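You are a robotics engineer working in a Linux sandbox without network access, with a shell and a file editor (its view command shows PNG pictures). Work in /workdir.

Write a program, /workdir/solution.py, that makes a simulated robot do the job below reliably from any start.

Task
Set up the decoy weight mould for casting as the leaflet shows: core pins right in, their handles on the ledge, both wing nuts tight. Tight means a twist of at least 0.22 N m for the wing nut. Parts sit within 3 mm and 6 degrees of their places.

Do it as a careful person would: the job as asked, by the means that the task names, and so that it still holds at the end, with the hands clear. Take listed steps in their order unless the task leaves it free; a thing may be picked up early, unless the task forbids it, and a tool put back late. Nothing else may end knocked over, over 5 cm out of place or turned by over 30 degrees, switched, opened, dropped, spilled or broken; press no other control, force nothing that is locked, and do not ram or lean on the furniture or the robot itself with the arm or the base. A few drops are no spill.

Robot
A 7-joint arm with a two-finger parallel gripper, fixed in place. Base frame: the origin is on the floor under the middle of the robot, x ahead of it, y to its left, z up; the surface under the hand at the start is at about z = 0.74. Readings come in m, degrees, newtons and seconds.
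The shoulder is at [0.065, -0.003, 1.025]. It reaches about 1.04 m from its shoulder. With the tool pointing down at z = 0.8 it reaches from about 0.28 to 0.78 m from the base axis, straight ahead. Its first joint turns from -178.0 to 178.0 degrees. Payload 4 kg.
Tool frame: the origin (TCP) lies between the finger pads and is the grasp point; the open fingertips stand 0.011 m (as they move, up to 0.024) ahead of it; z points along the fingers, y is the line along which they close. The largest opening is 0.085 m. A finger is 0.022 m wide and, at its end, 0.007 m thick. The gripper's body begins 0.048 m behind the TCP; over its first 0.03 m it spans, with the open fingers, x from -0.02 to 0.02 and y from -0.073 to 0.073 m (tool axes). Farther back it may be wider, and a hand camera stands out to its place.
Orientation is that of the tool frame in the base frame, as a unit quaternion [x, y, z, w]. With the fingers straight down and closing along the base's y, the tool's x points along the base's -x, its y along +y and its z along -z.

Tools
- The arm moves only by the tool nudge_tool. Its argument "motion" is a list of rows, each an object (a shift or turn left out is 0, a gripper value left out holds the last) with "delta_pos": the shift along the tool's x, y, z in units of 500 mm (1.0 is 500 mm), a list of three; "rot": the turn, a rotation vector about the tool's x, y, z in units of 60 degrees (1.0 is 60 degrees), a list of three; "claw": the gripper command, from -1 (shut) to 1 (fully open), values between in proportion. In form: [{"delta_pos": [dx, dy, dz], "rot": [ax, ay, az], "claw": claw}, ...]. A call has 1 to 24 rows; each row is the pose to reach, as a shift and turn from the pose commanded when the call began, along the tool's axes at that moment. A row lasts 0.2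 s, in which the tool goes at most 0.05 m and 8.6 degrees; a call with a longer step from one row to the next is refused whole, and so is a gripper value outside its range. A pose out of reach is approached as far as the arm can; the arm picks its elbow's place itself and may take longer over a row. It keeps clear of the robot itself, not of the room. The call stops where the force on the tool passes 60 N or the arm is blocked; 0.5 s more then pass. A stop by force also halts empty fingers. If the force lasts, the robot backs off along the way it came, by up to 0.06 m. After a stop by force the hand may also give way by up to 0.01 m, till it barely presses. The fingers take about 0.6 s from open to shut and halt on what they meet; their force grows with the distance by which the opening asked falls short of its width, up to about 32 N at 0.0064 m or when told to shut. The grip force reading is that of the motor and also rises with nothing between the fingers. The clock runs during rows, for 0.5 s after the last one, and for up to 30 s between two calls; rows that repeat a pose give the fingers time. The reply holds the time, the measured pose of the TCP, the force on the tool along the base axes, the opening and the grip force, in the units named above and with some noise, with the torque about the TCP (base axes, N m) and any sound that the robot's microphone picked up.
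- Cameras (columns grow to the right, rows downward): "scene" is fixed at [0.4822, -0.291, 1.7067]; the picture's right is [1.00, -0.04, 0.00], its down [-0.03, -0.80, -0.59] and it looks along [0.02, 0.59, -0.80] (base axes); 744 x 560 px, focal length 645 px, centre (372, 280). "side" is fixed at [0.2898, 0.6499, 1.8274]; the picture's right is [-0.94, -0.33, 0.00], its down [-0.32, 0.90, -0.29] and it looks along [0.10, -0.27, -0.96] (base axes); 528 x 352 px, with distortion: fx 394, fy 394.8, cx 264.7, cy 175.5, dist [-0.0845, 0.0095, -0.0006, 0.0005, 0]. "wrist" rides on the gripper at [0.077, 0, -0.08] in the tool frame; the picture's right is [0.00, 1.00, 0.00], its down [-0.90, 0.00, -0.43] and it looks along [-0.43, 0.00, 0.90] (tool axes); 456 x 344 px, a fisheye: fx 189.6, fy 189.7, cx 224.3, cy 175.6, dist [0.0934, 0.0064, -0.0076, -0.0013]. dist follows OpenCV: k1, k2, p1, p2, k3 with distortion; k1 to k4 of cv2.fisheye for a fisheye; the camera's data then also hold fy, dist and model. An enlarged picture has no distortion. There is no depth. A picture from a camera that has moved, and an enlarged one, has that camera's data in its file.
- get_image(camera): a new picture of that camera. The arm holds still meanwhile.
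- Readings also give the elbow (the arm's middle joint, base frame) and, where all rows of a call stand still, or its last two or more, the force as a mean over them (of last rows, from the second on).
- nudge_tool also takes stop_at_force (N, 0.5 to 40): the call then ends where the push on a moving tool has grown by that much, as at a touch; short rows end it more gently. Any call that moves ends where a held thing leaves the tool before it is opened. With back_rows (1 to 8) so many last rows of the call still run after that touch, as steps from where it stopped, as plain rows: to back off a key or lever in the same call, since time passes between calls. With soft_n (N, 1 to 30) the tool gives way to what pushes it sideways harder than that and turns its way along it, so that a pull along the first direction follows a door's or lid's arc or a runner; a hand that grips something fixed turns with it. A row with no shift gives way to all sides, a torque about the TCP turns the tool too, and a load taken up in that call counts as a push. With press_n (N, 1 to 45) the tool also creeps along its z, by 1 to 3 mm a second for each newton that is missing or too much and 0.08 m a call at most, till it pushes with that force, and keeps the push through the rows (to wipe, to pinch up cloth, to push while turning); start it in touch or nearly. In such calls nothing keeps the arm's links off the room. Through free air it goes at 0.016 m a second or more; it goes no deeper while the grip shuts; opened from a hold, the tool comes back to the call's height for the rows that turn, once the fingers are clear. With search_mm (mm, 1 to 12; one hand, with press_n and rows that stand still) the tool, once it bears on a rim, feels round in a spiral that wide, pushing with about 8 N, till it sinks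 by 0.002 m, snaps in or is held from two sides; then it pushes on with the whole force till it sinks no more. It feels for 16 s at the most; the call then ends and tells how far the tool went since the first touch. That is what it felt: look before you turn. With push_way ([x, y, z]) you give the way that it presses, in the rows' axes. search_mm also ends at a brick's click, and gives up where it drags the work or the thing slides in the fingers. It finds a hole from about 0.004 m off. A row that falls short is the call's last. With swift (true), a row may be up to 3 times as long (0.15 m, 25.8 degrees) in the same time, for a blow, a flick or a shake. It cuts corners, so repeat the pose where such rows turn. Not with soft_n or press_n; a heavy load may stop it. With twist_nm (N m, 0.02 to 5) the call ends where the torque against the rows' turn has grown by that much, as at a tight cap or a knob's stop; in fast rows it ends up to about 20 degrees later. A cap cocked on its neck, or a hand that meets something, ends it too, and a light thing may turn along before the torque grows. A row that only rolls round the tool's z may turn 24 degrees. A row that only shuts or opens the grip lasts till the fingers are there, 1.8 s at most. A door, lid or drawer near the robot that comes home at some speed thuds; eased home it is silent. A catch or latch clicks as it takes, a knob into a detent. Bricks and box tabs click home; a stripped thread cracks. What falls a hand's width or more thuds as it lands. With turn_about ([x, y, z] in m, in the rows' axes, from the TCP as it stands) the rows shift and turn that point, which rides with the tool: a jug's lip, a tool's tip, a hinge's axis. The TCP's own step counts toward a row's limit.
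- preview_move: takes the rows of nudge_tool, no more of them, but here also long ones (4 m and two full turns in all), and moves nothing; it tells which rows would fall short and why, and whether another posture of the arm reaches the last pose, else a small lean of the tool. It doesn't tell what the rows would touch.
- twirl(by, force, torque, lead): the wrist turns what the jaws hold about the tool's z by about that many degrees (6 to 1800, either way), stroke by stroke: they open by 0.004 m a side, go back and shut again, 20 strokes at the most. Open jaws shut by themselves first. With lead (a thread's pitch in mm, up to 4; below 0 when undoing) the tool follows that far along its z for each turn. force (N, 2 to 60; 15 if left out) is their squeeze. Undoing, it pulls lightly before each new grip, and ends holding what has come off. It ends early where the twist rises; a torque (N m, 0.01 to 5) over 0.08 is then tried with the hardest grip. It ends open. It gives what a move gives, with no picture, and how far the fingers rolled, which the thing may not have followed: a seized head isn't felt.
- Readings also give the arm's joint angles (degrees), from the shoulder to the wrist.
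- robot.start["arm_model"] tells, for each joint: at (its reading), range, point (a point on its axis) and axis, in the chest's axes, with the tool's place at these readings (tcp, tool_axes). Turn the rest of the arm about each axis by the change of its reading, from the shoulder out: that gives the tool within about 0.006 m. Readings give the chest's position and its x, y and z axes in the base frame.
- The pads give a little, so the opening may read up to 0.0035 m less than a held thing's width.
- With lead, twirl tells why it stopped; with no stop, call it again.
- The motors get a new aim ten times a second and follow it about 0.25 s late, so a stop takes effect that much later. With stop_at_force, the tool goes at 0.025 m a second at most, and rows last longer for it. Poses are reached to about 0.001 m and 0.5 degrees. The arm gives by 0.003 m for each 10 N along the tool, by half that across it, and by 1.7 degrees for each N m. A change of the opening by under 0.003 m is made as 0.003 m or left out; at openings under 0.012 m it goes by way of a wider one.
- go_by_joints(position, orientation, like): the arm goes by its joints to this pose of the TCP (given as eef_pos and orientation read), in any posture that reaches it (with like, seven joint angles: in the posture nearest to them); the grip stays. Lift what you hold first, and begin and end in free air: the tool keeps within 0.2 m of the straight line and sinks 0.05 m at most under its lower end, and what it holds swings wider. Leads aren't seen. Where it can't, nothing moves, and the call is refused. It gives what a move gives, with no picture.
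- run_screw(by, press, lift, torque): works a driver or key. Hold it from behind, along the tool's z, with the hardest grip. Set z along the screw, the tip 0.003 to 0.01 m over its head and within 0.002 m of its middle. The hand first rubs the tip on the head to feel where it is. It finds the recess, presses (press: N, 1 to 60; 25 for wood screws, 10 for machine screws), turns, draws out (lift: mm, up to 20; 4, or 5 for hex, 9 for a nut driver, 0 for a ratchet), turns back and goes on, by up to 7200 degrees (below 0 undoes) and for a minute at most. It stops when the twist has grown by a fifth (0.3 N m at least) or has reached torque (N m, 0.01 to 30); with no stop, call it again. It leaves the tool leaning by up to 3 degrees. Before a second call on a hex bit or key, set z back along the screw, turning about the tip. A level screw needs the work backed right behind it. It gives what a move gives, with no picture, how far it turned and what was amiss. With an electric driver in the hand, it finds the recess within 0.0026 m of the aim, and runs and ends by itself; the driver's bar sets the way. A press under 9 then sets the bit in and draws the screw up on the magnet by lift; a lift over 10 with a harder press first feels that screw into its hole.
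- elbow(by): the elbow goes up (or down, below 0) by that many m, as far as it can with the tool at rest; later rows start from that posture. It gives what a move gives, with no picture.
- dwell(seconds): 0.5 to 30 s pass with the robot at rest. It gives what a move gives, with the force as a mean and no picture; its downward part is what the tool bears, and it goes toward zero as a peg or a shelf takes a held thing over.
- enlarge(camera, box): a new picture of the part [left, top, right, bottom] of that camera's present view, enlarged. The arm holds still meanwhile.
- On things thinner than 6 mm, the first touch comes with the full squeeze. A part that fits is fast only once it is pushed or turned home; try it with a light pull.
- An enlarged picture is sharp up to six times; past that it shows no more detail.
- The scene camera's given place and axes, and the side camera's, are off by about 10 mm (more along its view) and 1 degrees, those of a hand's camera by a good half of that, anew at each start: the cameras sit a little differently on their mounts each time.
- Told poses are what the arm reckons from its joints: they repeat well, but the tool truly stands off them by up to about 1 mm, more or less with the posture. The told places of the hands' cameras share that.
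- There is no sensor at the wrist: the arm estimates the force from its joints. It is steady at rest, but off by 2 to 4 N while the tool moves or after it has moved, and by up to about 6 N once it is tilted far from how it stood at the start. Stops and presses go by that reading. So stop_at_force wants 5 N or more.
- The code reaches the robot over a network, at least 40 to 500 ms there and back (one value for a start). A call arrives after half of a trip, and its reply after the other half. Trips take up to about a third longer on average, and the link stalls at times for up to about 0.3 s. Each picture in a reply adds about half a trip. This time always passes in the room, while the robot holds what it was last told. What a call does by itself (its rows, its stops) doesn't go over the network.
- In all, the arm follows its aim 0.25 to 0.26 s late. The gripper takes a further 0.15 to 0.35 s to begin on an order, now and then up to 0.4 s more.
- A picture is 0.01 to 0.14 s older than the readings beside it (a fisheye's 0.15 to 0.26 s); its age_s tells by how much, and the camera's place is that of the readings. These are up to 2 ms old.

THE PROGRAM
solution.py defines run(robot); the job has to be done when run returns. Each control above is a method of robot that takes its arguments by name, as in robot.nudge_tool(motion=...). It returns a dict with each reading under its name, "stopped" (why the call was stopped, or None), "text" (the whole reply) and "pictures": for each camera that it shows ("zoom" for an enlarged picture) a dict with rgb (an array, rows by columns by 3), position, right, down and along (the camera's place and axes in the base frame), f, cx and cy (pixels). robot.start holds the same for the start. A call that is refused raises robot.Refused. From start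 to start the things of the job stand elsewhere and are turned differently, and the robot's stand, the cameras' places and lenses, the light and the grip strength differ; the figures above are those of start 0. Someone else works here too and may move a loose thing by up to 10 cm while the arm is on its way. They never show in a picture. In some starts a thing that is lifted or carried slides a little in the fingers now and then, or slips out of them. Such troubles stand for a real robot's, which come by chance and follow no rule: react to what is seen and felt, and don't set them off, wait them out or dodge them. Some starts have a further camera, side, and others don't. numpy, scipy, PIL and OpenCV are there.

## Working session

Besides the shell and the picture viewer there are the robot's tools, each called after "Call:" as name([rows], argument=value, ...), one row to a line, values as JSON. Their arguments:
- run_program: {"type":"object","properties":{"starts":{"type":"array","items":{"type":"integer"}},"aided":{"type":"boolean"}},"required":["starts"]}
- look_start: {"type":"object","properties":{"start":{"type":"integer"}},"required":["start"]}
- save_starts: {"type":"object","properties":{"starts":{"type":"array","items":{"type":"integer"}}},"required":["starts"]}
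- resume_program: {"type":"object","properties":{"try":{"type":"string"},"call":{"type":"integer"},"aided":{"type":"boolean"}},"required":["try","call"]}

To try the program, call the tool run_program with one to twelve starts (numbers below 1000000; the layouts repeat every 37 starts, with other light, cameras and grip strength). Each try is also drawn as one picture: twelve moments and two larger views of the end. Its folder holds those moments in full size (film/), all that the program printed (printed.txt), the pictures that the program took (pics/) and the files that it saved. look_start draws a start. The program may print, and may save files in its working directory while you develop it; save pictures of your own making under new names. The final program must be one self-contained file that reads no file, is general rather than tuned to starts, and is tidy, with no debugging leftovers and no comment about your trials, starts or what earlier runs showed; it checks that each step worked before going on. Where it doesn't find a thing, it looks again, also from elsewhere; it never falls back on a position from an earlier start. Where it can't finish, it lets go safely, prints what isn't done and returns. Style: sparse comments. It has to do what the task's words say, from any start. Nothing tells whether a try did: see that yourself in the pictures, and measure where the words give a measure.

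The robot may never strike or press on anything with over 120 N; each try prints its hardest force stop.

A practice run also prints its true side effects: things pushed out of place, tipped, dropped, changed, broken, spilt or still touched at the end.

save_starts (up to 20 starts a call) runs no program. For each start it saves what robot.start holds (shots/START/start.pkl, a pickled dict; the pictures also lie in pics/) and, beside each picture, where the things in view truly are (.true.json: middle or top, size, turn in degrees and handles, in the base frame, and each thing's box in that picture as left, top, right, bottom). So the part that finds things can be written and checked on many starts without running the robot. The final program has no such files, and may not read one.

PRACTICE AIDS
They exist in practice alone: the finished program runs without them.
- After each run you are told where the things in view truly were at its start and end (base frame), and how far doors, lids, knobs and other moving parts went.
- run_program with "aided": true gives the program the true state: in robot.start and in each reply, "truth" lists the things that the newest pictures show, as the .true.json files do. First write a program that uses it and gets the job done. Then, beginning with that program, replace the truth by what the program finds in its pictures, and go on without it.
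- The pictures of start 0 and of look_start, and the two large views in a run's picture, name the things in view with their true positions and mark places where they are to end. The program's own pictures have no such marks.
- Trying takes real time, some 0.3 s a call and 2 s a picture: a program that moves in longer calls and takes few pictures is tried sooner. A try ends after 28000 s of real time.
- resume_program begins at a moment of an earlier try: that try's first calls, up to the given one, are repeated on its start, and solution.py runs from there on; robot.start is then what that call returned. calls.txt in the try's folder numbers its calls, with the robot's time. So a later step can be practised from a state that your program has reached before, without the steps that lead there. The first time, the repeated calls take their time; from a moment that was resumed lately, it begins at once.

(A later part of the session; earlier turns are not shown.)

```bash
cd /workdir && ls src dev && wc -l src/*.py && cat src/e_arm.py
```

```text
dev:
dbg.py
e018.pkl
e020.pkl
e021.pkl
e022.pkl
e023.pkl
e024.pkl
e025.pkl
e026.pkl
e027.pkl
e028.pkl
e029.pkl
e030.pkl
e031.pkl
e032.pkl
e033.pkl
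e034.pkl
e035.pkl
e036.pkl
e037.pkl
e038.pkl
e039.pkl
e040.pkl
e041.pkl
e042.pkl
e043.pkl
e044.pkl
e045.pkl
e046.pkl
e047.pkl
e048.pkl
e049.pkl
e050.pkl
e051.pkl
e052.pkl
e053.pkl
e054.pkl
e055.pkl
e056.pkl
e057.pkl
e058.pkl
e059.pkl
e060.pkl
e061.pkl
e062.pkl
e063.pkl
e064.pkl
e065.pkl
e066.pkl
e067.pkl
e068.pkl
e069.pkl
e070.pkl
e071.pkl
e072.pkl
e073.pkl
e074.pkl
e075.pkl
e076.pkl
e077.pkl
e078.pkl
e079.pkl
e080.pkl
e081.pkl
e082.pkl
e083.pkl
e084.pkl
e085.pkl
e086.pkl
e087.pkl
e088.pkl
e089.pkl
e090.pkl
e091.pkl
e092.pkl
e093.pkl
e094.pkl
e095.pkl
e096.pkl
e097.pkl
e098.pkl
e099.pkl
e1.py
e100.pkl
e101.pkl
e102.pkl
e103.pkl
e104.pkl
e105.pkl
e106.pkl
e107.pkl
e108.pkl
e109.pkl
e110.pkl
e111.pkl
e112.pkl
e113.pkl
e114.pkl
e115.pkl
e116.pkl
e117.pkl
e118.pkl
e119.pkl
e120.pkl
e121.pkl
e122.pkl
e123.pkl
e124.pkl
e125.pkl
e126.pkl
e127.pkl
e128.pkl
e129.pkl
e130.pkl
e134.pkl
e135.pkl
e136.pkl
e140.pkl
e141.pkl
e142.pkl
e143.pkl
e144.pkl
e145.pkl
e146.pkl
e147.pkl
e148.pkl
e152.pkl
e153.pkl
e157.pkl
e158.pkl
e160.pkl
e161.pkl
e162.pkl
e163.pkl
e167.pkl
e169.pkl
e170.pkl
e171.pkl
e172.pkl
e184.pkl
e197.pkl
e2.py
e206.pkl
e207.pkl
e3.py
e4.py
e_drop.py
e_lift.py
ed.py
ef.py
fake.py
layouts.pkl
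log.sh
m10.py
m5.py
m6.py
m7.py
m8.py
m9.py
meas1.py
meas2.py
meas3.py
meas4.py
meas5.py
mklay.py
resume.py
show.py
sol.py
sol_old.py
st.py
stats.py
sum.sh
t_base.py
t_cf.py
t_draw.py
t_fit.py
t_ih.py
t_leaf.py
t_ly.py
t_ly2.py
t_ly3.py
t_ly4.py
t_m.py
t_pin.py
t_plan.py
t_show.py
t_spot.py
t_top.py
t_way.py
tools.py

src:
a_head.py
b_view.py
c_things.py
d_spot.py
e_arm.py
f_room.py
g_cell.py
h_hand.py
i_job.py
  116 src/a_head.py
  149 src/b_view.py
  266 src/c_things.py
  183 src/d_spot.py
  142 src/e_arm.py
   77 src/f_room.py
  321 src/g_cell.py
  355 src/h_hand.py
  280 src/i_job.py
 1889 total
def fingertip(width):
    """How far the fingertips stand ahead of the TCP at this opening."""
    return np.sqrt(0.05715 ** 2 - (width / 2 - 0.0052) ** 2) - 0.0331


def wrist_of(pose):
    return pose.p - HAND * pose.R[:, 2]


def attitude(pose):
    """The tool's lean, and its roll from having the camera face away from the robot."""
    lean = swing(-EZ, pose.R[:, 2])
    return lean, wrap(bearing(turn(-lean) @ pose.R[:, 0]) - bearing(wrist_of(pose) - SHOULDER))


def reachable(pose, reach=REACH):
    """Whether the arm gets there with the elbow up, the wrist bent downward and the hand clear of the body."""
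    out = wrist_of(pose) - SHOULDER
    d = np.linalg.norm(out)
    if not 0.255 < d < reach or np.hypot(*out[:2]) < 0.17 or apart(pose.p, BODY) < 0.27:
        return False
    droop = np.arccos((d * d + FOREARM ** 2 - UPPER_ARM ** 2) / (2 * d * FOREARM))
    hinge = unit(np.cross(EZ, out))
    forearm = turn(droop * hinge) @ out / d
    return forearm @ pose.R[:, 2] > np.cos(112 * DEG) and np.cross(hinge, forearm) @ pose.R[:, 2] > 0.12


def strain(pose):
    """The mean arm of the loads on the shoulder while the hand bears the mould top."""
    return 0.545 * apart(wrist_of(pose), SHOULDER) + 0.455 * apart(pose.p, SHOULDER)


class Arm:
    """Motion and pictures. Poses are in the frame in which the hand camera's place is told."""

    def __init__(self, robot):
        self.robot = robot
        self.lens = robot.start['pictures']['wrist']
        self.fix = np.zeros(6)
        self.bias, self.offsets = np.zeros(3), []
        self.read(robot.start)
        self.claw = 1.0 if self.width > 0.08 else -1.0
        self.note(View(self.lens))
        self.aim = self.pose

    def read(self, reply):
        self.reply = reply
        self.pose = Pose(np.array(reply['eef_pos']) - self.bias, Rotation.from_quat(reply['orientation']).as_matrix())
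        self.width = reply['gripper_width']
        self.force = np.array(reply.get('mean force', reply['wrist_force']))
        self.twist = reply['ft_torque'][2]
        self.stopped = reply['stopped']
        _STATE['t'] = reply['t']  #DBG
        return reply

    def note(self, view):
        self.offsets.append(np.array(self.reply['eef_pos']) - view.tool.p)
        self.bias = np.median(self.offsets, 0)
        self.pose = view.tool

    def call(self, name, **arguments):
        _tick()  #DBG
        self.last = getattr(self.robot, name)(**arguments); return self.last  #DBG
        return getattr(self.robot, name)(**arguments)

    def rows(self, poses, loaded=False, **options):
        """Runs through the poses; False if it was stopped. loaded: a touch may hold the arm off its last aim."""
        origin = self.aim if loaded else self.pose
        for first in range(0, len(poses), 24):
            steps = [origin.inv() * pose for pose in poses[first:first + 24]]
            motion = [{'delta_pos': (s.p / 0.5).tolist(), 'rot': (rotvec(s.R) / (60 * DEG)).tolist(),
                       'claw': self.claw} for s in steps]
            self.read(self.call('nudge_tool', motion=motion, **options))
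            self.aim = origin = poses[first + len(steps) - 1]
            dbg('rows', len(steps), options or '', 'to', origin.p, 'err', np.round((self.pose.p - origin.p) * 1e3, 1), np.round(rotvec(self.pose.R @ origin.R.T) / DEG, 1), 'F', self.force, 'T', np.array(self.reply['ft_torque']), 'w', self.width, 'q', np.round(self.reply['joint angles']).astype(int)[[2, 3, 5, 6]], (self.stopped or '').split(';')[0], [l for l in self.reply['text'].split('\n') if not l.startswith(('t:', 'eef', 'orient', 'wrist_f', 'ft_', 'grip', 'joint', 'elbow', 'chest', 'mean', 'stop'))] or '')  #DBG
            if self.stopped or 'press_n' in options:
                on_line = "row's line" in (self.stopped or '')
                self.aim = Pose([*origin.p[:2], self.pose.p[2]], self.pose.R) if on_line else self.pose
            if self.stopped:
                return False
        return True

    def line(self, goal, step=0.04, rest=0, **options):
        start = self.pose
        n = int(max(np.linalg.norm(goal.p - start.p) / step, angle_between(start, goal) / (8 * DEG))) + 1
        return self.rows([between(start, goal, (i + 1) / n) for i in range(n)] + [goal] * rest, **options)

    def set_claw(self, width):
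        self.claw = float(np.clip(2 * width / OPEN - 1, -1, 1))

    def grip(self, width):
        self.set_claw(width)
        self.rows([self.aim] * 3, loaded=True)

    def rise(self, by, step=0.01, **options):
        return self.line(self.pose.shifted(by * EZ), step, **options)

    def is_at(self, pose):
        return np.linalg.norm(self.pose.p - pose.p) < 0.006 and angle_between(self.pose, pose) < 3 * DEG

    def plain_posture(self):
        """Draws back into free air and takes the elbow-up posture, with the camera facing away from the robot."""
        if self.pose.p[2] < BENCH + 0.2:
            self.line(within_reach(self.pose.shifted(0.08 * EZ)), 0.03)
            self.line(within_reach(Pose([*self.pose.p[:2], BENCH + 0.25], self.pose.R)))
        for r, height, most in ((0.42, 0.3, 80), (0.5, 0.35, 45), (0.35, 0.4, 0)):
            out = np.clip(bearing(self.pose.p - SHOULDER), -most * DEG, most * DEG)
            goal = SHOULDER * [1, 1, 0] + r * heading(out) + (BENCH + height) * EZ
            try:
                self.read(self.call('go_by_joints', position=goal.tolist(), like=[out / DEG, 15, 0, 85, 0, 80, 0],
                                    orientation=Rotation.from_matrix(downward(out)).as_quat().tolist()))
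                break
            except self.robot.Refused:
                self.line(Pose(goal, self.pose.R))
        self.aim = self.pose
        dbg('plain posture', np.array(self.reply['joint angles']))  #DBG

    def mend_posture(self):
        """Brings back an elbow that has swung aside, or a wrist that has flipped over."""
        if abs(self.reply['joint angles'][2]) > 25 and self.pose.R[2, 2] < -0.8:
            self.read(self.call('elbow', by=0.3))
            dbg('elbow', np.array(self.reply['joint angles']))  #DBG
        if abs(self.reply['joint angles'][2]) > 60 or self.reply['joint angles'][5] < 0:
            self.plain_posture()

    def picture(self, camera, box):
        box = [int(round(float(b))) for b in box]
        return self.call('enlarge', camera=camera, box=box)['pictures']['zoom']

    def look(self, point, half):
        """An enlarged hand-camera view of about half (m) to each side of the point."""
        q = (self.pose * Pose(CAM_AT, CAM_AXES) * Pose(self.fix[:3], turn(self.fix[3:]))).local(point)
        angle = np.arctan2(np.hypot(*q[:2]), q[2])
        radius = angle * (1 + sum(k * angle ** (2 * i + 2) for i, k in enumerate(self.lens['dist'])))
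        centre = np.array([self.lens['cx'], self.lens['cy']]) + self.lens['f'] * radius * unit(q[:2])
        size = np.array(self.lens['rgb'].shape[1::-1])
        side = np.clip(self.lens['f'] * np.arctan2(half, np.linalg.norm(q)), 34, 150)
        centre = np.clip(centre, side, size - side)
        view = View(self.picture('wrist', np.r_[centre - side, centre + side]), self.fix)
        self.note(view)
        dbg_view(view, point=np.array(point), half=half, width=self.width)  #DBG
        return view
```

```bash
cd /workdir && cat src/i_job.py
```

```text
def leant(pose, pivot):
    """The pose, leant about the pivot towards the robot as little as the arm needs."""
    axis = np.cross(heading(bearing(pivot - SHOULDER)), EZ)
    options = [Pose(pivot, turn(lean * DEG * axis)) * pose.shifted(-pivot) for lean in np.arange(0, 12, 0.25)]
    return next((option for option in options if reachable(option, REACH - 0.003)), options[-1])


class Job(Handler):
    """The leaflet's steps."""

    def __init__(self, robot):
        super().__init__(robot)
        self.steps = [(kind, i) for kind in (Pin, Core, Top, Collar, Nut, Cup) for i in range(kind.count)]
        self.fitted = {}

    def to_do(self):
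        return [step for step in self.steps if step not in self.fitted]

    def make_way(self, thing, view):
        """Moves a thing that can't be taken as it lies, or else a loose neighbour that is in the way."""
        middle = thing.middle()
        if isinstance(thing, Top) and apart(middle, SHOULDER) > 0.7:
            blocker, way = self.draw_nearer(thing, view)
            if blocker is not None:
                self.shift(*self.find(type(blocker), blocker.middle()), way)
            return
        if self.shift(thing, view):
            return
        gaps = {other: min(solid.distance(middle) for solid in other.shape()) for other in self.things
                if not other.done and other is not thing and not isinstance(other, Block)}
        for other in sorted(gaps, key=gaps.get)[:1]:
            if gaps[other] < thing.size + 0.04 and self.shift(*self.find(type(other), other.middle()), [middle]):
                return
        patch = view.hit(np.argwhere(view.covered(thing.shape(), 0))[::5, ::-1], middle[2])
        patch[:, 2] = self.level(middle, thing) + 0.008
        self.forget(thing)
        self.gather(type(thing), patch)
        self.retrieve()

    def fetch(self, kind, goals, near):
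        """Takes a thing of the kind in such a way that it can be brought to one of the goals; gives that goal."""
        for attempt in range(8):
            thing, view = self.find(kind, near)
            plan = None if thing.rest else self.plan(thing, goals, kind.entry + 0.008, kind.roll, kind.most_lean)
            if plan is None:
                self.make_way(thing, view)
            elif self.pick(thing, view, *plan[:2]):
                return plan[2]
            near = thing.middle()
        raise Trouble(f'a {kind.name} could not be taken')

    def sight(self, view, point, but=None):
        """How far the mould stands off its reckoned place near the point, as the view shows it."""
        parts = [thing for thing in self.things if thing.done and thing not in (self.leaflet, but)]
        edges = np.vstack([self.seen(view, thing) for thing in parts])
        if len(edges) < 10:
            return np.zeros(3)
        here = Pose(point)
        edges = placed(edges, here.inv())
        sigma = [0.001] * 3 + [0.002] * 3
        x, share = fit_edges([view], lambda x: [placed(edges, here.nudged(x))], sigma, (5, 4, 3, 2, 2))
        dbg('sight', view.n, np.round(x * 1e3, 2), share)  #DBG
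        dbg_mark(view, placed(edges, here.nudged(x)))  #DBG
        return x[:3]

    def aim(self, goal):
        """Gives the tool's pose with the held thing home, from a look at it and one at the mould."""
        if not self.in_hand():
            raise Trouble(f'a {self.held.name} sits askew in the fingers')
        view = self.arm.look((goal.p + self.base.pose.p) / 2, 0.11)
        tool = goal.shifted(self.sight(view, goal.p)) * self.inside.inv()
        room = clearance([tool], hand_balls(self.arm.width), self.solids())[0]
        if room < -0.002 or not reachable(tool, REACH + 0.004):
            raise Trouble(f'a {self.held.name} slid too far in the fingers')
        return tool

    def insert(self, goal):
        """Lowers the held thing into its place, feeling for it if need be, and lets go. Gives the tool's pose there."""
        arm, thing = self.arm, self.held
        for attempt in range(3):
            tool = self.aim(goal)
            # A core pin comes down short of its place, so that its handle clears the mould's edge.
            short = tool.shifted(-(0.003 + 0.001 * attempt) * goal.R[:, 1]) if isinstance(thing, Core) else tool
            arm.line(short.shifted((thing.entry + 0.003) * EZ), 0.002, rest=1)
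            heights = np.linspace(thing.entry + 0.001, 0.002, int(thing.entry / 0.002) + 1)
            down = [short.shifted(z * EZ) for z in heights] + [tool.shifted(z * EZ) for z in (0.002, 0.0005, -0.001)]
            arm.rows(down, stop_at_force=7)
            self.keep()
            gap = (arm.pose.p - tool.p)[2]
            dbg('down', np.round(goal.local((arm.pose * self.inside).p) * 1e3, 2), gap)  #DBG
            search = thing.round and attempt > 0 and gap > thing.entry - 0.003
            if search:
                arm.rows([arm.aim] * 4, True, press_n=8, search_mm=1 + 2 * attempt, push_way=(-arm.pose.R[2]).tolist())
            if search or 0.0015 < gap < thing.entry - 0.003:
                arm.rise(tool.p[2] - arm.pose.p[2] - 0.008, 0.002, stop_at_force=18)
            self.keep()
            if (arm.pose.p - tool.p)[2] < 0.0018 and apart(arm.pose.p, tool.p) < (0.006 if search else 0.0025):
                grip = arm.pose
                self.let_go()
                return grip
            arm.line(tool.shifted((thing.entry + 0.007) * EZ), 0.005, loaded=True)
            self.keep()
        raise Trouble(f'a {thing.name} would not go in')

    def start_thread(self, goal):
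        """Sets the held nut on its stud and turns it till it holds against a light pull; gives the stud's place."""
        arm = self.arm
        for attempt in range(3):
            tool = self.aim(goal)
            stud = (tool * self.inside).p
            arm.line(tool.shifted((Nut.entry + 0.003) * EZ), 0.002, rest=1)
            arm.line(tool, 0.002, stop_at_force=6)
            self.keep()
            dbg('on stud', np.round(goal.local((arm.pose * self.inside).p) * 1e3, 2))  #DBG
            start, pivot = arm.pose, stud + Nut.entry * EZ
            angles = np.arange(0, min(attitude(start)[1] + 95 * DEG, np.pi), 7.5 * DEG)
            arm.rows([leant(flat(pivot, -a) * start.shifted(-pivot), pivot) for a in angles],
                     press_n=6 + 3 * attempt, push_way=(-start.R[2]).tolist())
            low = arm.pose.p[2]
            arm.rise(0.006, 0.001, stop_at_force=12)
            self.keep()
            dbg('pull', arm.pose.p[2] - low, 'sank', start.p[2] - low)  #DBG
            if arm.pose.p[2] - low < 0.002:
                return stud
            arm.rise(0.005)
            arm.line(tool.shifted((Nut.entry + 0.007) * EZ))
            self.keep()
        raise Trouble('a wing nut would not take the thread')

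    def tighten(self, stud):
        """Runs the nut down by half turns till the torque shows that it is tight."""
        arm, nut = self.arm, self.held
        self.held, nut.pose = None, Pose(stud)
        out, high, idle, careful = bearing(stud - SHOULDER), Nut.entry - 0.0006, [], False
        point, width, past = nut.hold
        upright = Pose(stud + (point[2] - past + fingertip(width)) * EZ, downward(out))
        home = leant(upright.shifted(high * EZ), stud + (high + 0.003) * EZ).shifted(-high * EZ)

        def at(roll):
            return Pose(home.p + high * EZ, home.R @ turn(-roll * EZ))

        def rolled():
            return -bearing(home.R.T @ arm.pose.R[:, 0])

        def sweep(end):
            return [at(roll) for roll in np.linspace(rolled(), end, int(abs(end - rolled()) / (15 * DEG)) + 2)]

        arm.grip(0.054)
        arm.line(at(rolled()), 0.003, loaded=True)
        for stroke in range(24):
            if stroke:
                arm.grip(0.054)
            first = wrap(rolled() - 30 * DEG, np.pi) + 30 * DEG
            arm.rows(sweep(first), loaded=True)
            if np.linalg.norm(arm.pose.p - at(first).p) > 0.0012:
                arm.line(at(first), rest=1)
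            idle.append(arm.twist)
            arm.aim = arm.pose
            arm.grip(0)
            if arm.width < 0.008:
                raise Trouble('a wing nut is not on its stud')
            firm = []
            while rolled() > -(86 + 40 * bool(firm)) * DEG:
                roll = rolled()
                step = 2.5 * DEG if firm else 15 * DEG if careful or high < 0.0014 else roll + np.pi / 2
                pause = [at(roll - step)] if step < 0.3 else []
                stopped = not arm.rows(sweep(roll - step) + pause, loaded=True, twist_nm=0.7)
                high = max(high - PITCH * (roll - rolled()) / (2 * np.pi), 0.0)
                careful = careful or stopped
                twist = arm.twist - np.mean(idle)
                firm = firm + [twist] if twist > TIGHT + 0.1 else []
                dbg('twist', arm.twist, np.mean(idle), 'high', high, 'stroke', stroke, np.round(firm, 2), len(firm)) if firm or stopped else 0  #DBG
                if len(firm) > 5 or len(firm) > 2 and np.mean(firm[-3:]) > TIGHT + 0.2:
                    nut.pose = flat(stud, bearing(arm.pose.R[:, 0]))
                    arm.grip(0.045)
                    arm.rise(0.04, loaded=True)
                    arm.read(arm.call('elbow', by=0.2))
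                    return
        raise Trouble('a wing nut would not get tight')

    def shows(self, view, thing):
        """Whether the view shows the thing in its place on the mould."""
        goal = thing.pose.shifted(self.sight(view, thing.pose.p, thing))
        edges = placed(self.seen(view, thing), thing.pose.inv())
        sigma = [0.001, 0.001, 0.0005, 0, 0, 0 if thing.round else 0.05]
        pose, share = max(fit_pose([view], lambda eye: edges, goal, sigma, (14, 10, 8, 6, 4, 3, 2)),
                          snap(view, lambda eye: edges, goal, sigma, 0.0025), key=lambda fit: fit[1])
        off = goal.inv() * pose
        dbg('confirm', view.n, thing.name, 0, np.round(off.p * 1e3, 2), share, round(bearing(off.R[:, 0]) / DEG, 1), np.round(thing.pose.local(pose.p) * 1e3, 1), _truth(self, thing))  #DBG
        return share > thing.sure and np.linalg.norm(off.p) < thing.play and angle_between(goal, pose) < 3 * DEG

    def confirm(self, thing):
        """Looks for the thing in its place, from where the hand is and, if need be, from above."""
        half = max(0.035, 1.9 * thing.size)
        if self.shows(self.arm.look(thing.pose.p, half), thing):
            return True
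        view = self.view(thing.pose(thing.height * EZ), max(0.17, 1.6 * half), half)
        return view is not None and self.shows(view, thing)

    def fit(self, kind, index):
        goals = [self.base.pose * flat(kind.places[index], a * DEG) for a in range(0, 360, kind.spin)]
        goal = self.fetch(kind, goals, goals[0].p)
        thing = self.held
        self.travel((goal * self.inside.inv()).shifted((kind.entry + 0.007) * EZ))
        dbg_state(self)  #DBG
        if kind is Nut:
            self.tighten(self.start_thread(goal))
        else:
            grip = self.insert(goal)
            thing.pose = goal
            if not self.confirm(thing):
                self.travel(grip.shifted(0.05 * EZ), thing.hold.width + 0.006)
                if not self.take(thing, grip, 0.006, kind.entry + 0.01):
                    self.forget(thing)
                    self.lost = kind, goal.p
                raise Trouble(f'a {kind.name} is not seen in its place')
        thing.done = True
        self.fitted[kind, index] = thing

    def review(self):
        """Looks over the mould, and strikes off what lies open to view but is no longer in its place."""
        self.before = self.overview()
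        for (kind, index), thing in list(self.fitted.items()):
            cover = {Pin: (Top, 0), Core: (Top, 0), Top: (Collar, 0), Collar: (Nut, index), Nut: (Nut, index)}.get(kind)
            if cover not in self.fitted and not self.confirm(thing):
                del self.fitted[kind, index]
                self.forget(thing)
                self.lost = kind, thing.middle()
                raise Trouble(f'a {kind.name} has left its place')

    def advance(self):
        """Clears up after any mishap, then takes the next step. False once there is none."""
        if self.held is not None:
            self.put_back()
        if self.lost is not None:
            self.retrieve()
        if self.setbacks or not self.to_do() or self.to_do()[0][0].colour == 'steel':
            self.review()
        for step in self.to_do()[:1]:
            self.fit(*step)
            return True
        return False

    def finish(self):
        if self.base is None:
            self.find_mould()
            self.survey()
        for _ in range(45):
            dbg_state(self)  #DBG
            try:
                if not self.advance():
                    return
                self.setbacks = 0
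            except (Trouble, self.arm.robot.Refused) as trouble:
                dbg('TROUBLE', trouble)  #DBG
                self.setbacks += 1
                if self.setbacks > 5:
                    raise
        raise Trouble('too much went wrong')

    def withdraw(self):
        """Sets down whatever is still held and lifts the hand clear."""
        try:
            if self.held is not None:
                self.put_back()
        except (Trouble, self.arm.robot.Refused):
            if self.held is not None:
                self.lower_here()
        self.arm.line(within_reach(self.arm.pose.shifted(0.1 * EZ)), 0.03)


def run(robot):
    job = Job(robot)
    try:
        job.finish()
        print('The mould is set up.')
    except (Trouble, robot.Refused) as trouble:
        left = [kind.name for kind, i in job.to_do()]
        print(f'Stopped, as {trouble}. Not fitted: {", ".join(left)}.')
    job.withdraw()
```

```bash
cd /workdir && cat src/h_hand.py
```

```text
LEANS = np.array([0, 4, -4, 8, -8, 13, -13, 18, -18, 24, -22, 30, 37, 44, 52]) * DEG


def centred(hold, thing):
    """A thing's pose in the tool once the fingers have drawn it to their middle and squared it."""
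    point = hold(thing.hold.point)
    if thing.round:
        axis = hold.R[:, 2]
        R = turn(swing(axis, unit(axis * [1, 0, 1]))) @ hold.R
    else:
        across = max(hold.R.T[:2], key=lambda axis: abs(axis[1]))
        R = turn(swing(across, np.sign(across[1]) * EY)) @ hold.R
    return Pose(point * [1, 0, 1] - R @ thing.hold.point, R)


class Handler(Cell):
    """Picks things up and sets them down."""

    def grips(self, thing, lean):
        """Tool poses that hold the thing where it lies, leant about the closing line with the camera upward."""
        point, width, past = thing.hold
        point, upright = thing.pose(point), abs(thing.pose.R[2, 2]) > 0.8
        if thing.round and upright:
            yaws = np.arange(0, 360, 15) * DEG
        else:
            yaws = bearing(thing.pose.R[:, thing.axis if upright else 2]) + np.array([0, np.pi])
        side = -0.0066 * np.clip(lean / (25 * DEG), -1, 1) * upright
        low = max(point[2] - past, self.level(point, thing) + 0.001)
        anchor = np.array([*point[:2], low + (0.011 - abs(side)) * abs(np.sin(lean))])
        axes = [downward(yaw) @ turn(lean * EY) for yaw in yaws]
        return [Pose(anchor - R @ [side, 0, fingertip(width)], R) for R in axes]

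    def ranked(self, poses, thing, slack, rise, roll=0.0):
        """The poses that the hand can come down to from that high, opened by slack, as (cost, index)."""
        width = thing.hold.width
        usable = [i for i, pose in enumerate(poses) if abs(attitude(pose)[1]) < 155 * DEG
                  and all(reachable(pose.shifted(z * EZ), REACH - 0.004) for z in (0, rise))
                  and not (isinstance(thing, Top) and strain(pose) > self.most_strain)]
        if not usable:
            return []
        balls, solids = np.vstack([hand_balls(width), hand_balls(width + slack)]), self.solids(thing)
        gaps = np.min([clearance([poses[i].shifted(z * EZ) for i in usable], balls, solids, self.bench - 0.006)
                       for z in np.linspace(0, rise, 4)], 0)
        lowest = clearance([poses[i] for i in usable], balls[balls[:, 3] > 0.01], [], self.bench)
        return sorted((0.002 / gap + 0.2 * (attitude(poses[i])[1] - roll) ** 2, i)
                      for i, gap in zip(usable, np.minimum(gaps, lowest - 0.004)) if gap > 0.0005)

    def plan(self, thing, goals, rise, roll=0.0, most_lean=np.pi):
        """A grip that suits both the thing as it lies and one of the goals: the grip, its slack and the goal."""
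        for lean in LEANS[np.abs(LEANS) <= most_lean]:
            grips = self.grips(thing, lean)
            for slack in (0.018, 0.011, 0.006):
                options = []
                for cost, i in self.ranked(grips, thing, slack, 0.04)[:1 if len(grips) > 2 else 2]:
                    inside = thing.pose.inv() * grips[i]
                    places = self.ranked([goal * inside for goal in goals], thing, 0.005, rise, roll)
                    options += [(cost + more, i, j) for more, j in places[:1]]
                if options:
                    cost, i, j = min(options)
                    dbg('plan', thing.name, 'lean', lean / DEG, 'slack', slack, 'cost', cost)  #DBG
                    return grips[i], slack, goals[j]
        return None

    def bare_spots(self, thing, avoid=()):
        """A few bare spots of the bench, best first, clear of the points to avoid."""
        here = thing.middle()
        gaps = clearance([Pose(p) for p in self.spots], np.array([[0, 0, 0.01, 0]]), self.solids(thing))
        costs = [apart(p, here) + apart(p, self.base.pose.p) - 4 * min(gap, 0.09) + abs(apart(p, SHOULDER) - 0.55)
                 for p, gap in zip(self.spots, gaps)]
        spots = []
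        for p in self.spots[np.argsort(costs)]:
            if all(apart(p, q) > 0.08 for q in spots) and all(apart(p, q) > 0.15 for q in avoid):
                spots.append(p)
        return spots[:9]

    def resting_places(self, thing, spot, rest):
        out = bearing(spot - SHOULDER) - thing.axis * np.pi / 2
        yaws = (-70, 70, -35, 35) if rest else range(0, 360, 15) if thing.round or thing.rest else (0, -40, 40, -80, 80)
        goals = [flat(spot, out + yaw * DEG) * thing.rests[rest].pose for yaw in yaws]
        balls = np.vstack([solid.balls() for solid in thing.solids])
        return [goal for goal, gap in zip(goals, clearance(goals, balls, self.solids(thing))) if gap > 0.015]

    def shift(self, thing, above, avoid=()):
        """Brings the thing to a bare spot, upright if it can, where it is easier to take. False if there is no way."""
        for rest in (0, 1)[:1 + bool(thing.rest)]:
            for spot in self.bare_spots(thing, avoid):
                goals = self.resting_places(thing, spot, rest)
                plan = self.plan(thing, goals, 0.03) if goals else None
                if plan is not None:
                    if self.pick(thing, above, *plan[:2]):
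                        self.set_down(plan[2])
                        thing.rest = rest
                    return True
        return False

    def set_down(self, goal, deeper=0.002):
        tool = goal * self.inside.inv()
        self.travel(tool.shifted(0.017 * EZ))
        deeper = min(deeper, clearance([tool], hand_balls(self.arm.width), [], self.bench)[0])
        self.arm.line(tool.shifted(-deeper * EZ), 0.003, stop_at_force=6)
        self.keep()
        self.let_go()

    def lower_here(self):
        self.arm.rise(-0.15, 0.004, stop_at_force=6)
        self.let_go()

    def put_back(self):
        """Sets the held thing down on a bare spot, tilted as it hangs, to be looked for again."""
        arm, thing = self.arm, self.held
        thing.pose = arm.pose * self.inside
        balls = np.vstack([solid.balls() for solid in thing.solids])
        for spot in self.bare_spots(thing):
            goals = [flat(spot, yaw * DEG) * Pose([0, 0, 0], thing.pose.R) for yaw in range(0, 360, 15)]
            goals = [goal.shifted(-clearance([goal], balls, [], self.bench) * EZ) for goal in goals]
            goals = [goal for goal, gap in zip(goals, clearance(goals, balls, self.solids())) if gap > 0.015]
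            ranks = self.ranked([goal * self.inside.inv() for goal in goals], thing, 0.005, 0.03)
            if ranks:
                self.set_down(goals[ranks[0][1]], 0.05)
                break
        else:
            self.lower_here()
        self.forget(thing)
        self.lost = getattr(thing, 'kind', type(thing)), thing.middle()

    def seen(self, view, thing):
        """The thing's edges, in the base frame, that the view shows."""
        edges = placed(thing.outline(thing.pose.local(view.cam.p)), thing.pose)
        edges = edges[view.inside(view.px(edges[:, :3]), 3)]
        cover = fingers(view.tool, self.arm.width) + self.solids(thing)
        if self.held not in (None, thing):
            cover += self.held.shape()
        return unhidden(edges, view.cam.p, cover)

    def close_in(self, thing, above, pose, width):
        """Goes to the pose and fixes the thing's place from there and the view above. False if it has been moved."""
        self.travel(pose, width)
        view = self.arm.look(thing.middle(), max(0.035, 1.9 * thing.size))
        shapes = [placed(self.seen(v, thing), thing.pose.inv()) for v in (above, view)]
        turning = 0.03 if thing.rests[thing.rest].period else 0
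        start, share = snap(view, lambda eye: shapes[1], thing.pose, [0.001, 0.001, 0, 0, 0, turning], 0.004)
        x, both = fit_edges([above, view], lambda x: [placed(s, thing.pose.nudged(x)) for s in shapes],
                            [0.001, 0.001, 0.002, 0, 0, turning], (10, 8, 6, 4, 3, 2))
        dbg('standoff', view.n, thing.name, 'snap', np.round((start.p - thing.pose.p) * 1e3, 2), share, 'both', np.round(x * 1e3, 2), both, _truth(self, thing))  #DBG
        if share > 0.2:
            thing.pose = thing.pose.nudged(x)
        return share > 0.2

    def pick(self, thing, above, grip, slack):
        """Takes the thing, which the view above shows. False if it is no longer there or isn't caught."""
        relative = thing.pose.inv() * grip
        return (self.close_in(thing, above, grip.shifted(0.04 * EZ), max(thing.hold.width + slack, 0.045))
                and self.take(thing, thing.pose * relative, slack, 0.02))

    def take(self, thing, grip, slack, lift):
        """Comes down from above the grip, shuts the fingers and lifts. False if the thing doesn't come along."""
        arm, width = self.arm, thing.hold.width + slack
        arm.set_claw(width)
        arm.line(grip.shifted(max(lift, 0.022) * EZ), rest=2)
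        if arm.line(grip, 0.006, rest=1, stop_at_force=8) or isinstance(thing, Stray):
            low, self.inside = arm.pose, centred(arm.pose.inv() * thing.pose, thing)
            arm.grip(0)
            dbg('gripped', arm.width, 'off', np.round(grip.local(arm.pose.p) * 1e3, 2))  #DBG
            if thing.caught(arm.width):
                self.held, self.squeezed = thing, arm.width
                arm.rise(lift, 0.005, loaded=True, stop_at_force=20)
                self.keep()
                if arm.pose.p[2] > low.p[2] + lift - 0.006:
                    return True
                self.held, self.most_strain = None, self.most_strain - 0.01
                arm.line(low, 0.006, loaded=True)
            arm.grip(width)
        arm.rise(0.04, loaded=True)
        return False

    def gather(self, kind, patch):
        """Takes what covers the patch, however it lies, and lays it on a bare spot."""
        self.lost = kind, patch.mean(0)
        options = []
        for yaw, rise in itertools.product(np.arange(0, 180, 10) * DEG, np.arange(0, 0.03, 0.004)):
            stray = Stray(kind, patch + rise * EZ, yaw)
            for lean, slack in itertools.product(LEANS[::2], (0.02, 0.012, 0.007)):
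                cost = stray.hold.width + rise + 0.02 * abs(lean) - 0.4 * slack + 0.003 * self.dice.random()
                if stray.hold.width + slack < OPEN:
                    options.append((cost, stray, lean, slack))
        for _, stray, lean, slack in sorted(options, key=lambda option: option[0]):
            grips = self.grips(stray, lean)
            for _, i in self.ranked(grips, stray, slack, 0.05):
                dbg('gather', kind.name, 'width', stray.hold.width, 'z', stray.pose.p[2] - self.bench, 'lean', lean / DEG, 'slack', slack)  #DBG
                self.travel(grips[i].shifted(0.05 * EZ), stray.hold.width + slack)
                if self.take(stray, grips[i], slack, 0.05):
                    self.put_back()
                return
        raise Trouble(f'a {kind.name} lies where the fingers have no room')

    def examine(self, kind, point, lenience=0.0):
        """Looks at the point from close above. Gives the view, and a thing that rests squarely there or a patch."""
        half, reach = max(0.075, 2.2 * kind.size), max(0.03, 1.5 * kind.size)
        for old in self.loose(kind):
            if apart(old.middle(), point) < 0.012:
                self.forget(old)
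        view = self.view(point, max(0.18, 1.6 * half), half)
        if view is None:
            return None, None, None
        for thing in self.scan(view, point, half):
            if isinstance(thing, kind) and apart(thing.middle(), point) < reach:
                if thing.score > CERTAIN + 0.05 - lenience and thing.share > kind.sure - lenience:
                    return view, thing, None
                self.forget(thing)
        return view, None, self.patch(kind, view, point, reach)

    def search(self, kind, near):
        """Looks from the point outward till all things of the kind are known. Gives the patch of one that lies awry."""
        near = np.array([*near[:2], self.bench])
        around = sorted(self.stations(), key=lambda point: apart(point, near))
        for point in [near, None] + around:
            on_mould = point is None
            point = self.base.pose.p if on_mould else point
            view = self.overview() if on_mould else self.view(point, 0.25 if point is near else 0.3, 0.15)
            if view is None:
                continue
            leads = [t.middle() for t in self.scan(view, point, 0.15) if isinstance(t, kind) and t.score <= CERTAIN]
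            before = self.before if on_mould else None
            patch = None if self.enough(kind) else self.patch(kind, view, point, 0.25, before)
            if patch is not None and on_mould and kind.colour == 'steel':
                return patch
            for lead in leads + ([] if patch is None else [patch.mean(0)]):
                patch = None if self.enough(kind) else self.examine(kind, lead, 0.03)[2]
                if patch is not None:
                    return patch
            if self.enough(kind):
                break
        return None

    def retrieve(self):
        """Finds the thing that was lost, and brings it onto the bench if it lies anywhere else."""
        for attempt in range(4):
            kind, near = self.lost
            patch = self.search(kind, near)
            if patch is None:
                break
            self.gather(kind, patch)
        if not self.loose(kind):
            raise Trouble(f'a {kind.name} was not found')
        self.lost = None

    def find(self, kind, near):
        """A loose thing of the kind, freshly seen from close above, and that view."""
        for attempt in range(6):
            if self.loose(kind):
                guess = min(self.loose(kind), key=lambda t: apart(t.middle(), near) - min(t.score, CERTAIN) * 5)
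                view, thing, patch = self.examine(kind, guess.middle(), 0.03 * attempt)
                if thing is not None:
                    return thing, view
                if patch is not None:
                    self.gather(kind, patch)
                elif guess.score < CERTAIN and self.loose(kind):
                    continue
                near = guess.middle()
            self.lost = self.lost or (kind, near)
            near = self.lost[1]
            self.retrieve()
        raise Trouble(f'a {kind.name} could not be made out')

    def in_hand(self):
        """Looks how the held thing sits, and takes over a slide. False if it can't be made out."""
        arm, thing = self.arm, self.held
        thing.pose = arm.pose * self.inside
        view = arm.look(thing.middle(), max(0.028, 1.9 * thing.size))
        pivot = Pose(self.inside(thing.hold.point))
        edges = placed(self.seen(view, thing), (view.tool * pivot).inv())
        sigma, fits = [0.002, 0.0005, 0.002, 0.01, 0.06, 0.01], []
        for slid in (0, 0.002, -0.002, 0.004, -0.004, 0.007, -0.008):
            start = pivot.shifted(slid * EZ)
            x, share = fit_edges([view], lambda x: [placed(edges, view.tool * start.nudged(x))], sigma,
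                                 (6, 4, 3, 2) if slid else (12, 10, 8, 6, 4, 3, 2))
            fits.append((share - 0.08 * bool(slid), x + slid * np.eye(6)[2]))
        share, x = max(fits, key=lambda fit: fit[0])
        dbg('in hand', view.n, thing.name, np.round(x[:3] * 1e3, 2), np.round(x[3:] / DEG, 1), share, _truth(self, thing))  #DBG
        dbg_mark(view, placed(edges, view.tool * pivot.nudged(x)))  #DBG
        if np.linalg.norm(x[:3]) > 0.0016 or abs(x[4]) * max(thing.size, 0.015) > 0.001:
            self.inside = pivot.nudged(x * [1, 0, 1, 0, 1, 0]) * pivot.inv() * self.inside
        thing.pose = arm.pose * self.inside
        return share > thing.sure - 0.06 - 0.025 * self.setbacks

    def let_go(self):
        arm, thing = self.arm, self.held
        thing.pose, self.held = arm.pose * self.inside, None
        arm.grip(max(arm.width, thing.hold.width) + 0.005)
        arm.rise(0.04, loaded=True)

    def slides(self, top, hooked):
        """Ways to slide the top, hooked by its far side or held by its near end: lists of its and the tool's pose."""
        outward = top.pose.R[:, int(hooked)]
        start = flat(top.pose.p, bearing(outward * (outward @ (top.pose.p - SHOULDER))))

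        def tool(pose, lean):
            R = downward(0) @ turn(lean * EY)
            tip = [0.026 + 0.0165 * np.tan(lean), 0, 0.0055] if hooked else [-0.075, 0, 0.006]
            return pose * Pose(tip - R @ [-0.011, 0, fingertip(0.08 if hooked else 0.052)], R)

        def least(pose, leans):
            beyond = pose.R @ [0.012, 0, 0.05]
            return next((a for a in leans if reachable(tool(pose, a).shifted(beyond), REACH - 0.004)), None)

        first = least(start, np.arange(8, 60, 2) * DEG)
        for curve, aside in itertools.product((0, 4, -4, 8, -8), (0,) if hooked else (0, 0.6, -0.6)):
            pose, lean, path = start, first, []
            while lean is not None and len(path) < 23:
                path.append((pose * start.inv() * top.pose, tool(pose, lean)))
                pose = pose * flat(-0.01 * heading(aside), 0.01 * curve)
                lean = least(pose, [max(lean - 2 * DEG * hooked, 8 * DEG), lean])
            yield path

    def draw_nearer(self, top, above):
        """Slides the top to where it can be lifted. Gives the thing that is in the way, if any, and that way."""
        def excess(grip):
            return max(np.linalg.norm(wrist_of(grip) - SHOULDER) - 0.71, strain(grip) - self.most_strain + 0.015, 0)

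        def awkward(pose):
            leans = np.arange(0, 25, 6) * DEG
            return min(lean + 30 * excess(grip) for lean in leans for grip in self.grips(Top(pose), lean))

        arm, options = self.arm, []
        for hooked, width in ((False, 0.07), (True, 0.08)):
            for path in filter(None, self.slides(top, hooked)):
                poses, tools = zip(*path)
                gaps = {thing: np.minimum(clearance(poses, top.solids[0].balls(), thing.shape()),
                                          clearance(tools, hand_balls(width), thing.shape()))
                        for thing in self.things if thing is not top}
                for n in range(3, len(path) + 1, 2):
                    blocker = min(gaps, key=lambda thing: gaps[thing][1:n].min())
                    gap = gaps[blocker][1:n].min()
                    blocked = gap < min(0.01, max(gaps[blocker][0], 0.003))
                    if blocked and (blocker.done or isinstance(blocker, Block)):
                        break
                    cost = awkward(poses[n - 1]) + 0.015 * n + blocked + 0.1 * hooked + 0.002 / max(gap, 0.01)
                    options.append((cost, poses[:n], tools[:n], hooked, width, blocker if blocked else None))
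        if not options:
            raise Trouble('the mould top is out of reach')
        cost, poses, tools, hooked, width, blocker = min(options, key=lambda option: option[0])
        dbg('draw', cost, len(poses), 'hooked', hooked, blocker and blocker.name)  #DBG
        if blocker is not None:
            return blocker, [pose.p for pose in poses]
        behind = tools[0].shifted(0.012 * hooked * heading(bearing(tools[0].R[:, 0])))
        if self.close_in(top, above, behind.shifted(0.05 * EZ), width):
            fix = top.pose * poses[0].inv()
            if arm.line(fix * behind, 0.006, stop_at_force=8):
                arm.grip(width if hooked else 0)
                arm.rows([fix * tool for tool in tools], stop_at_force=25)
                top.pose = arm.pose * tools[-1].inv() * poses[-1]
                arm.grip(width)
                arm.line(arm.pose.shifted(0.006 * hooked * heading(bearing(arm.pose.R[:, 0]))), loaded=True)
            arm.rise(0.05, 0.02, loaded=True)
        return None, []
```

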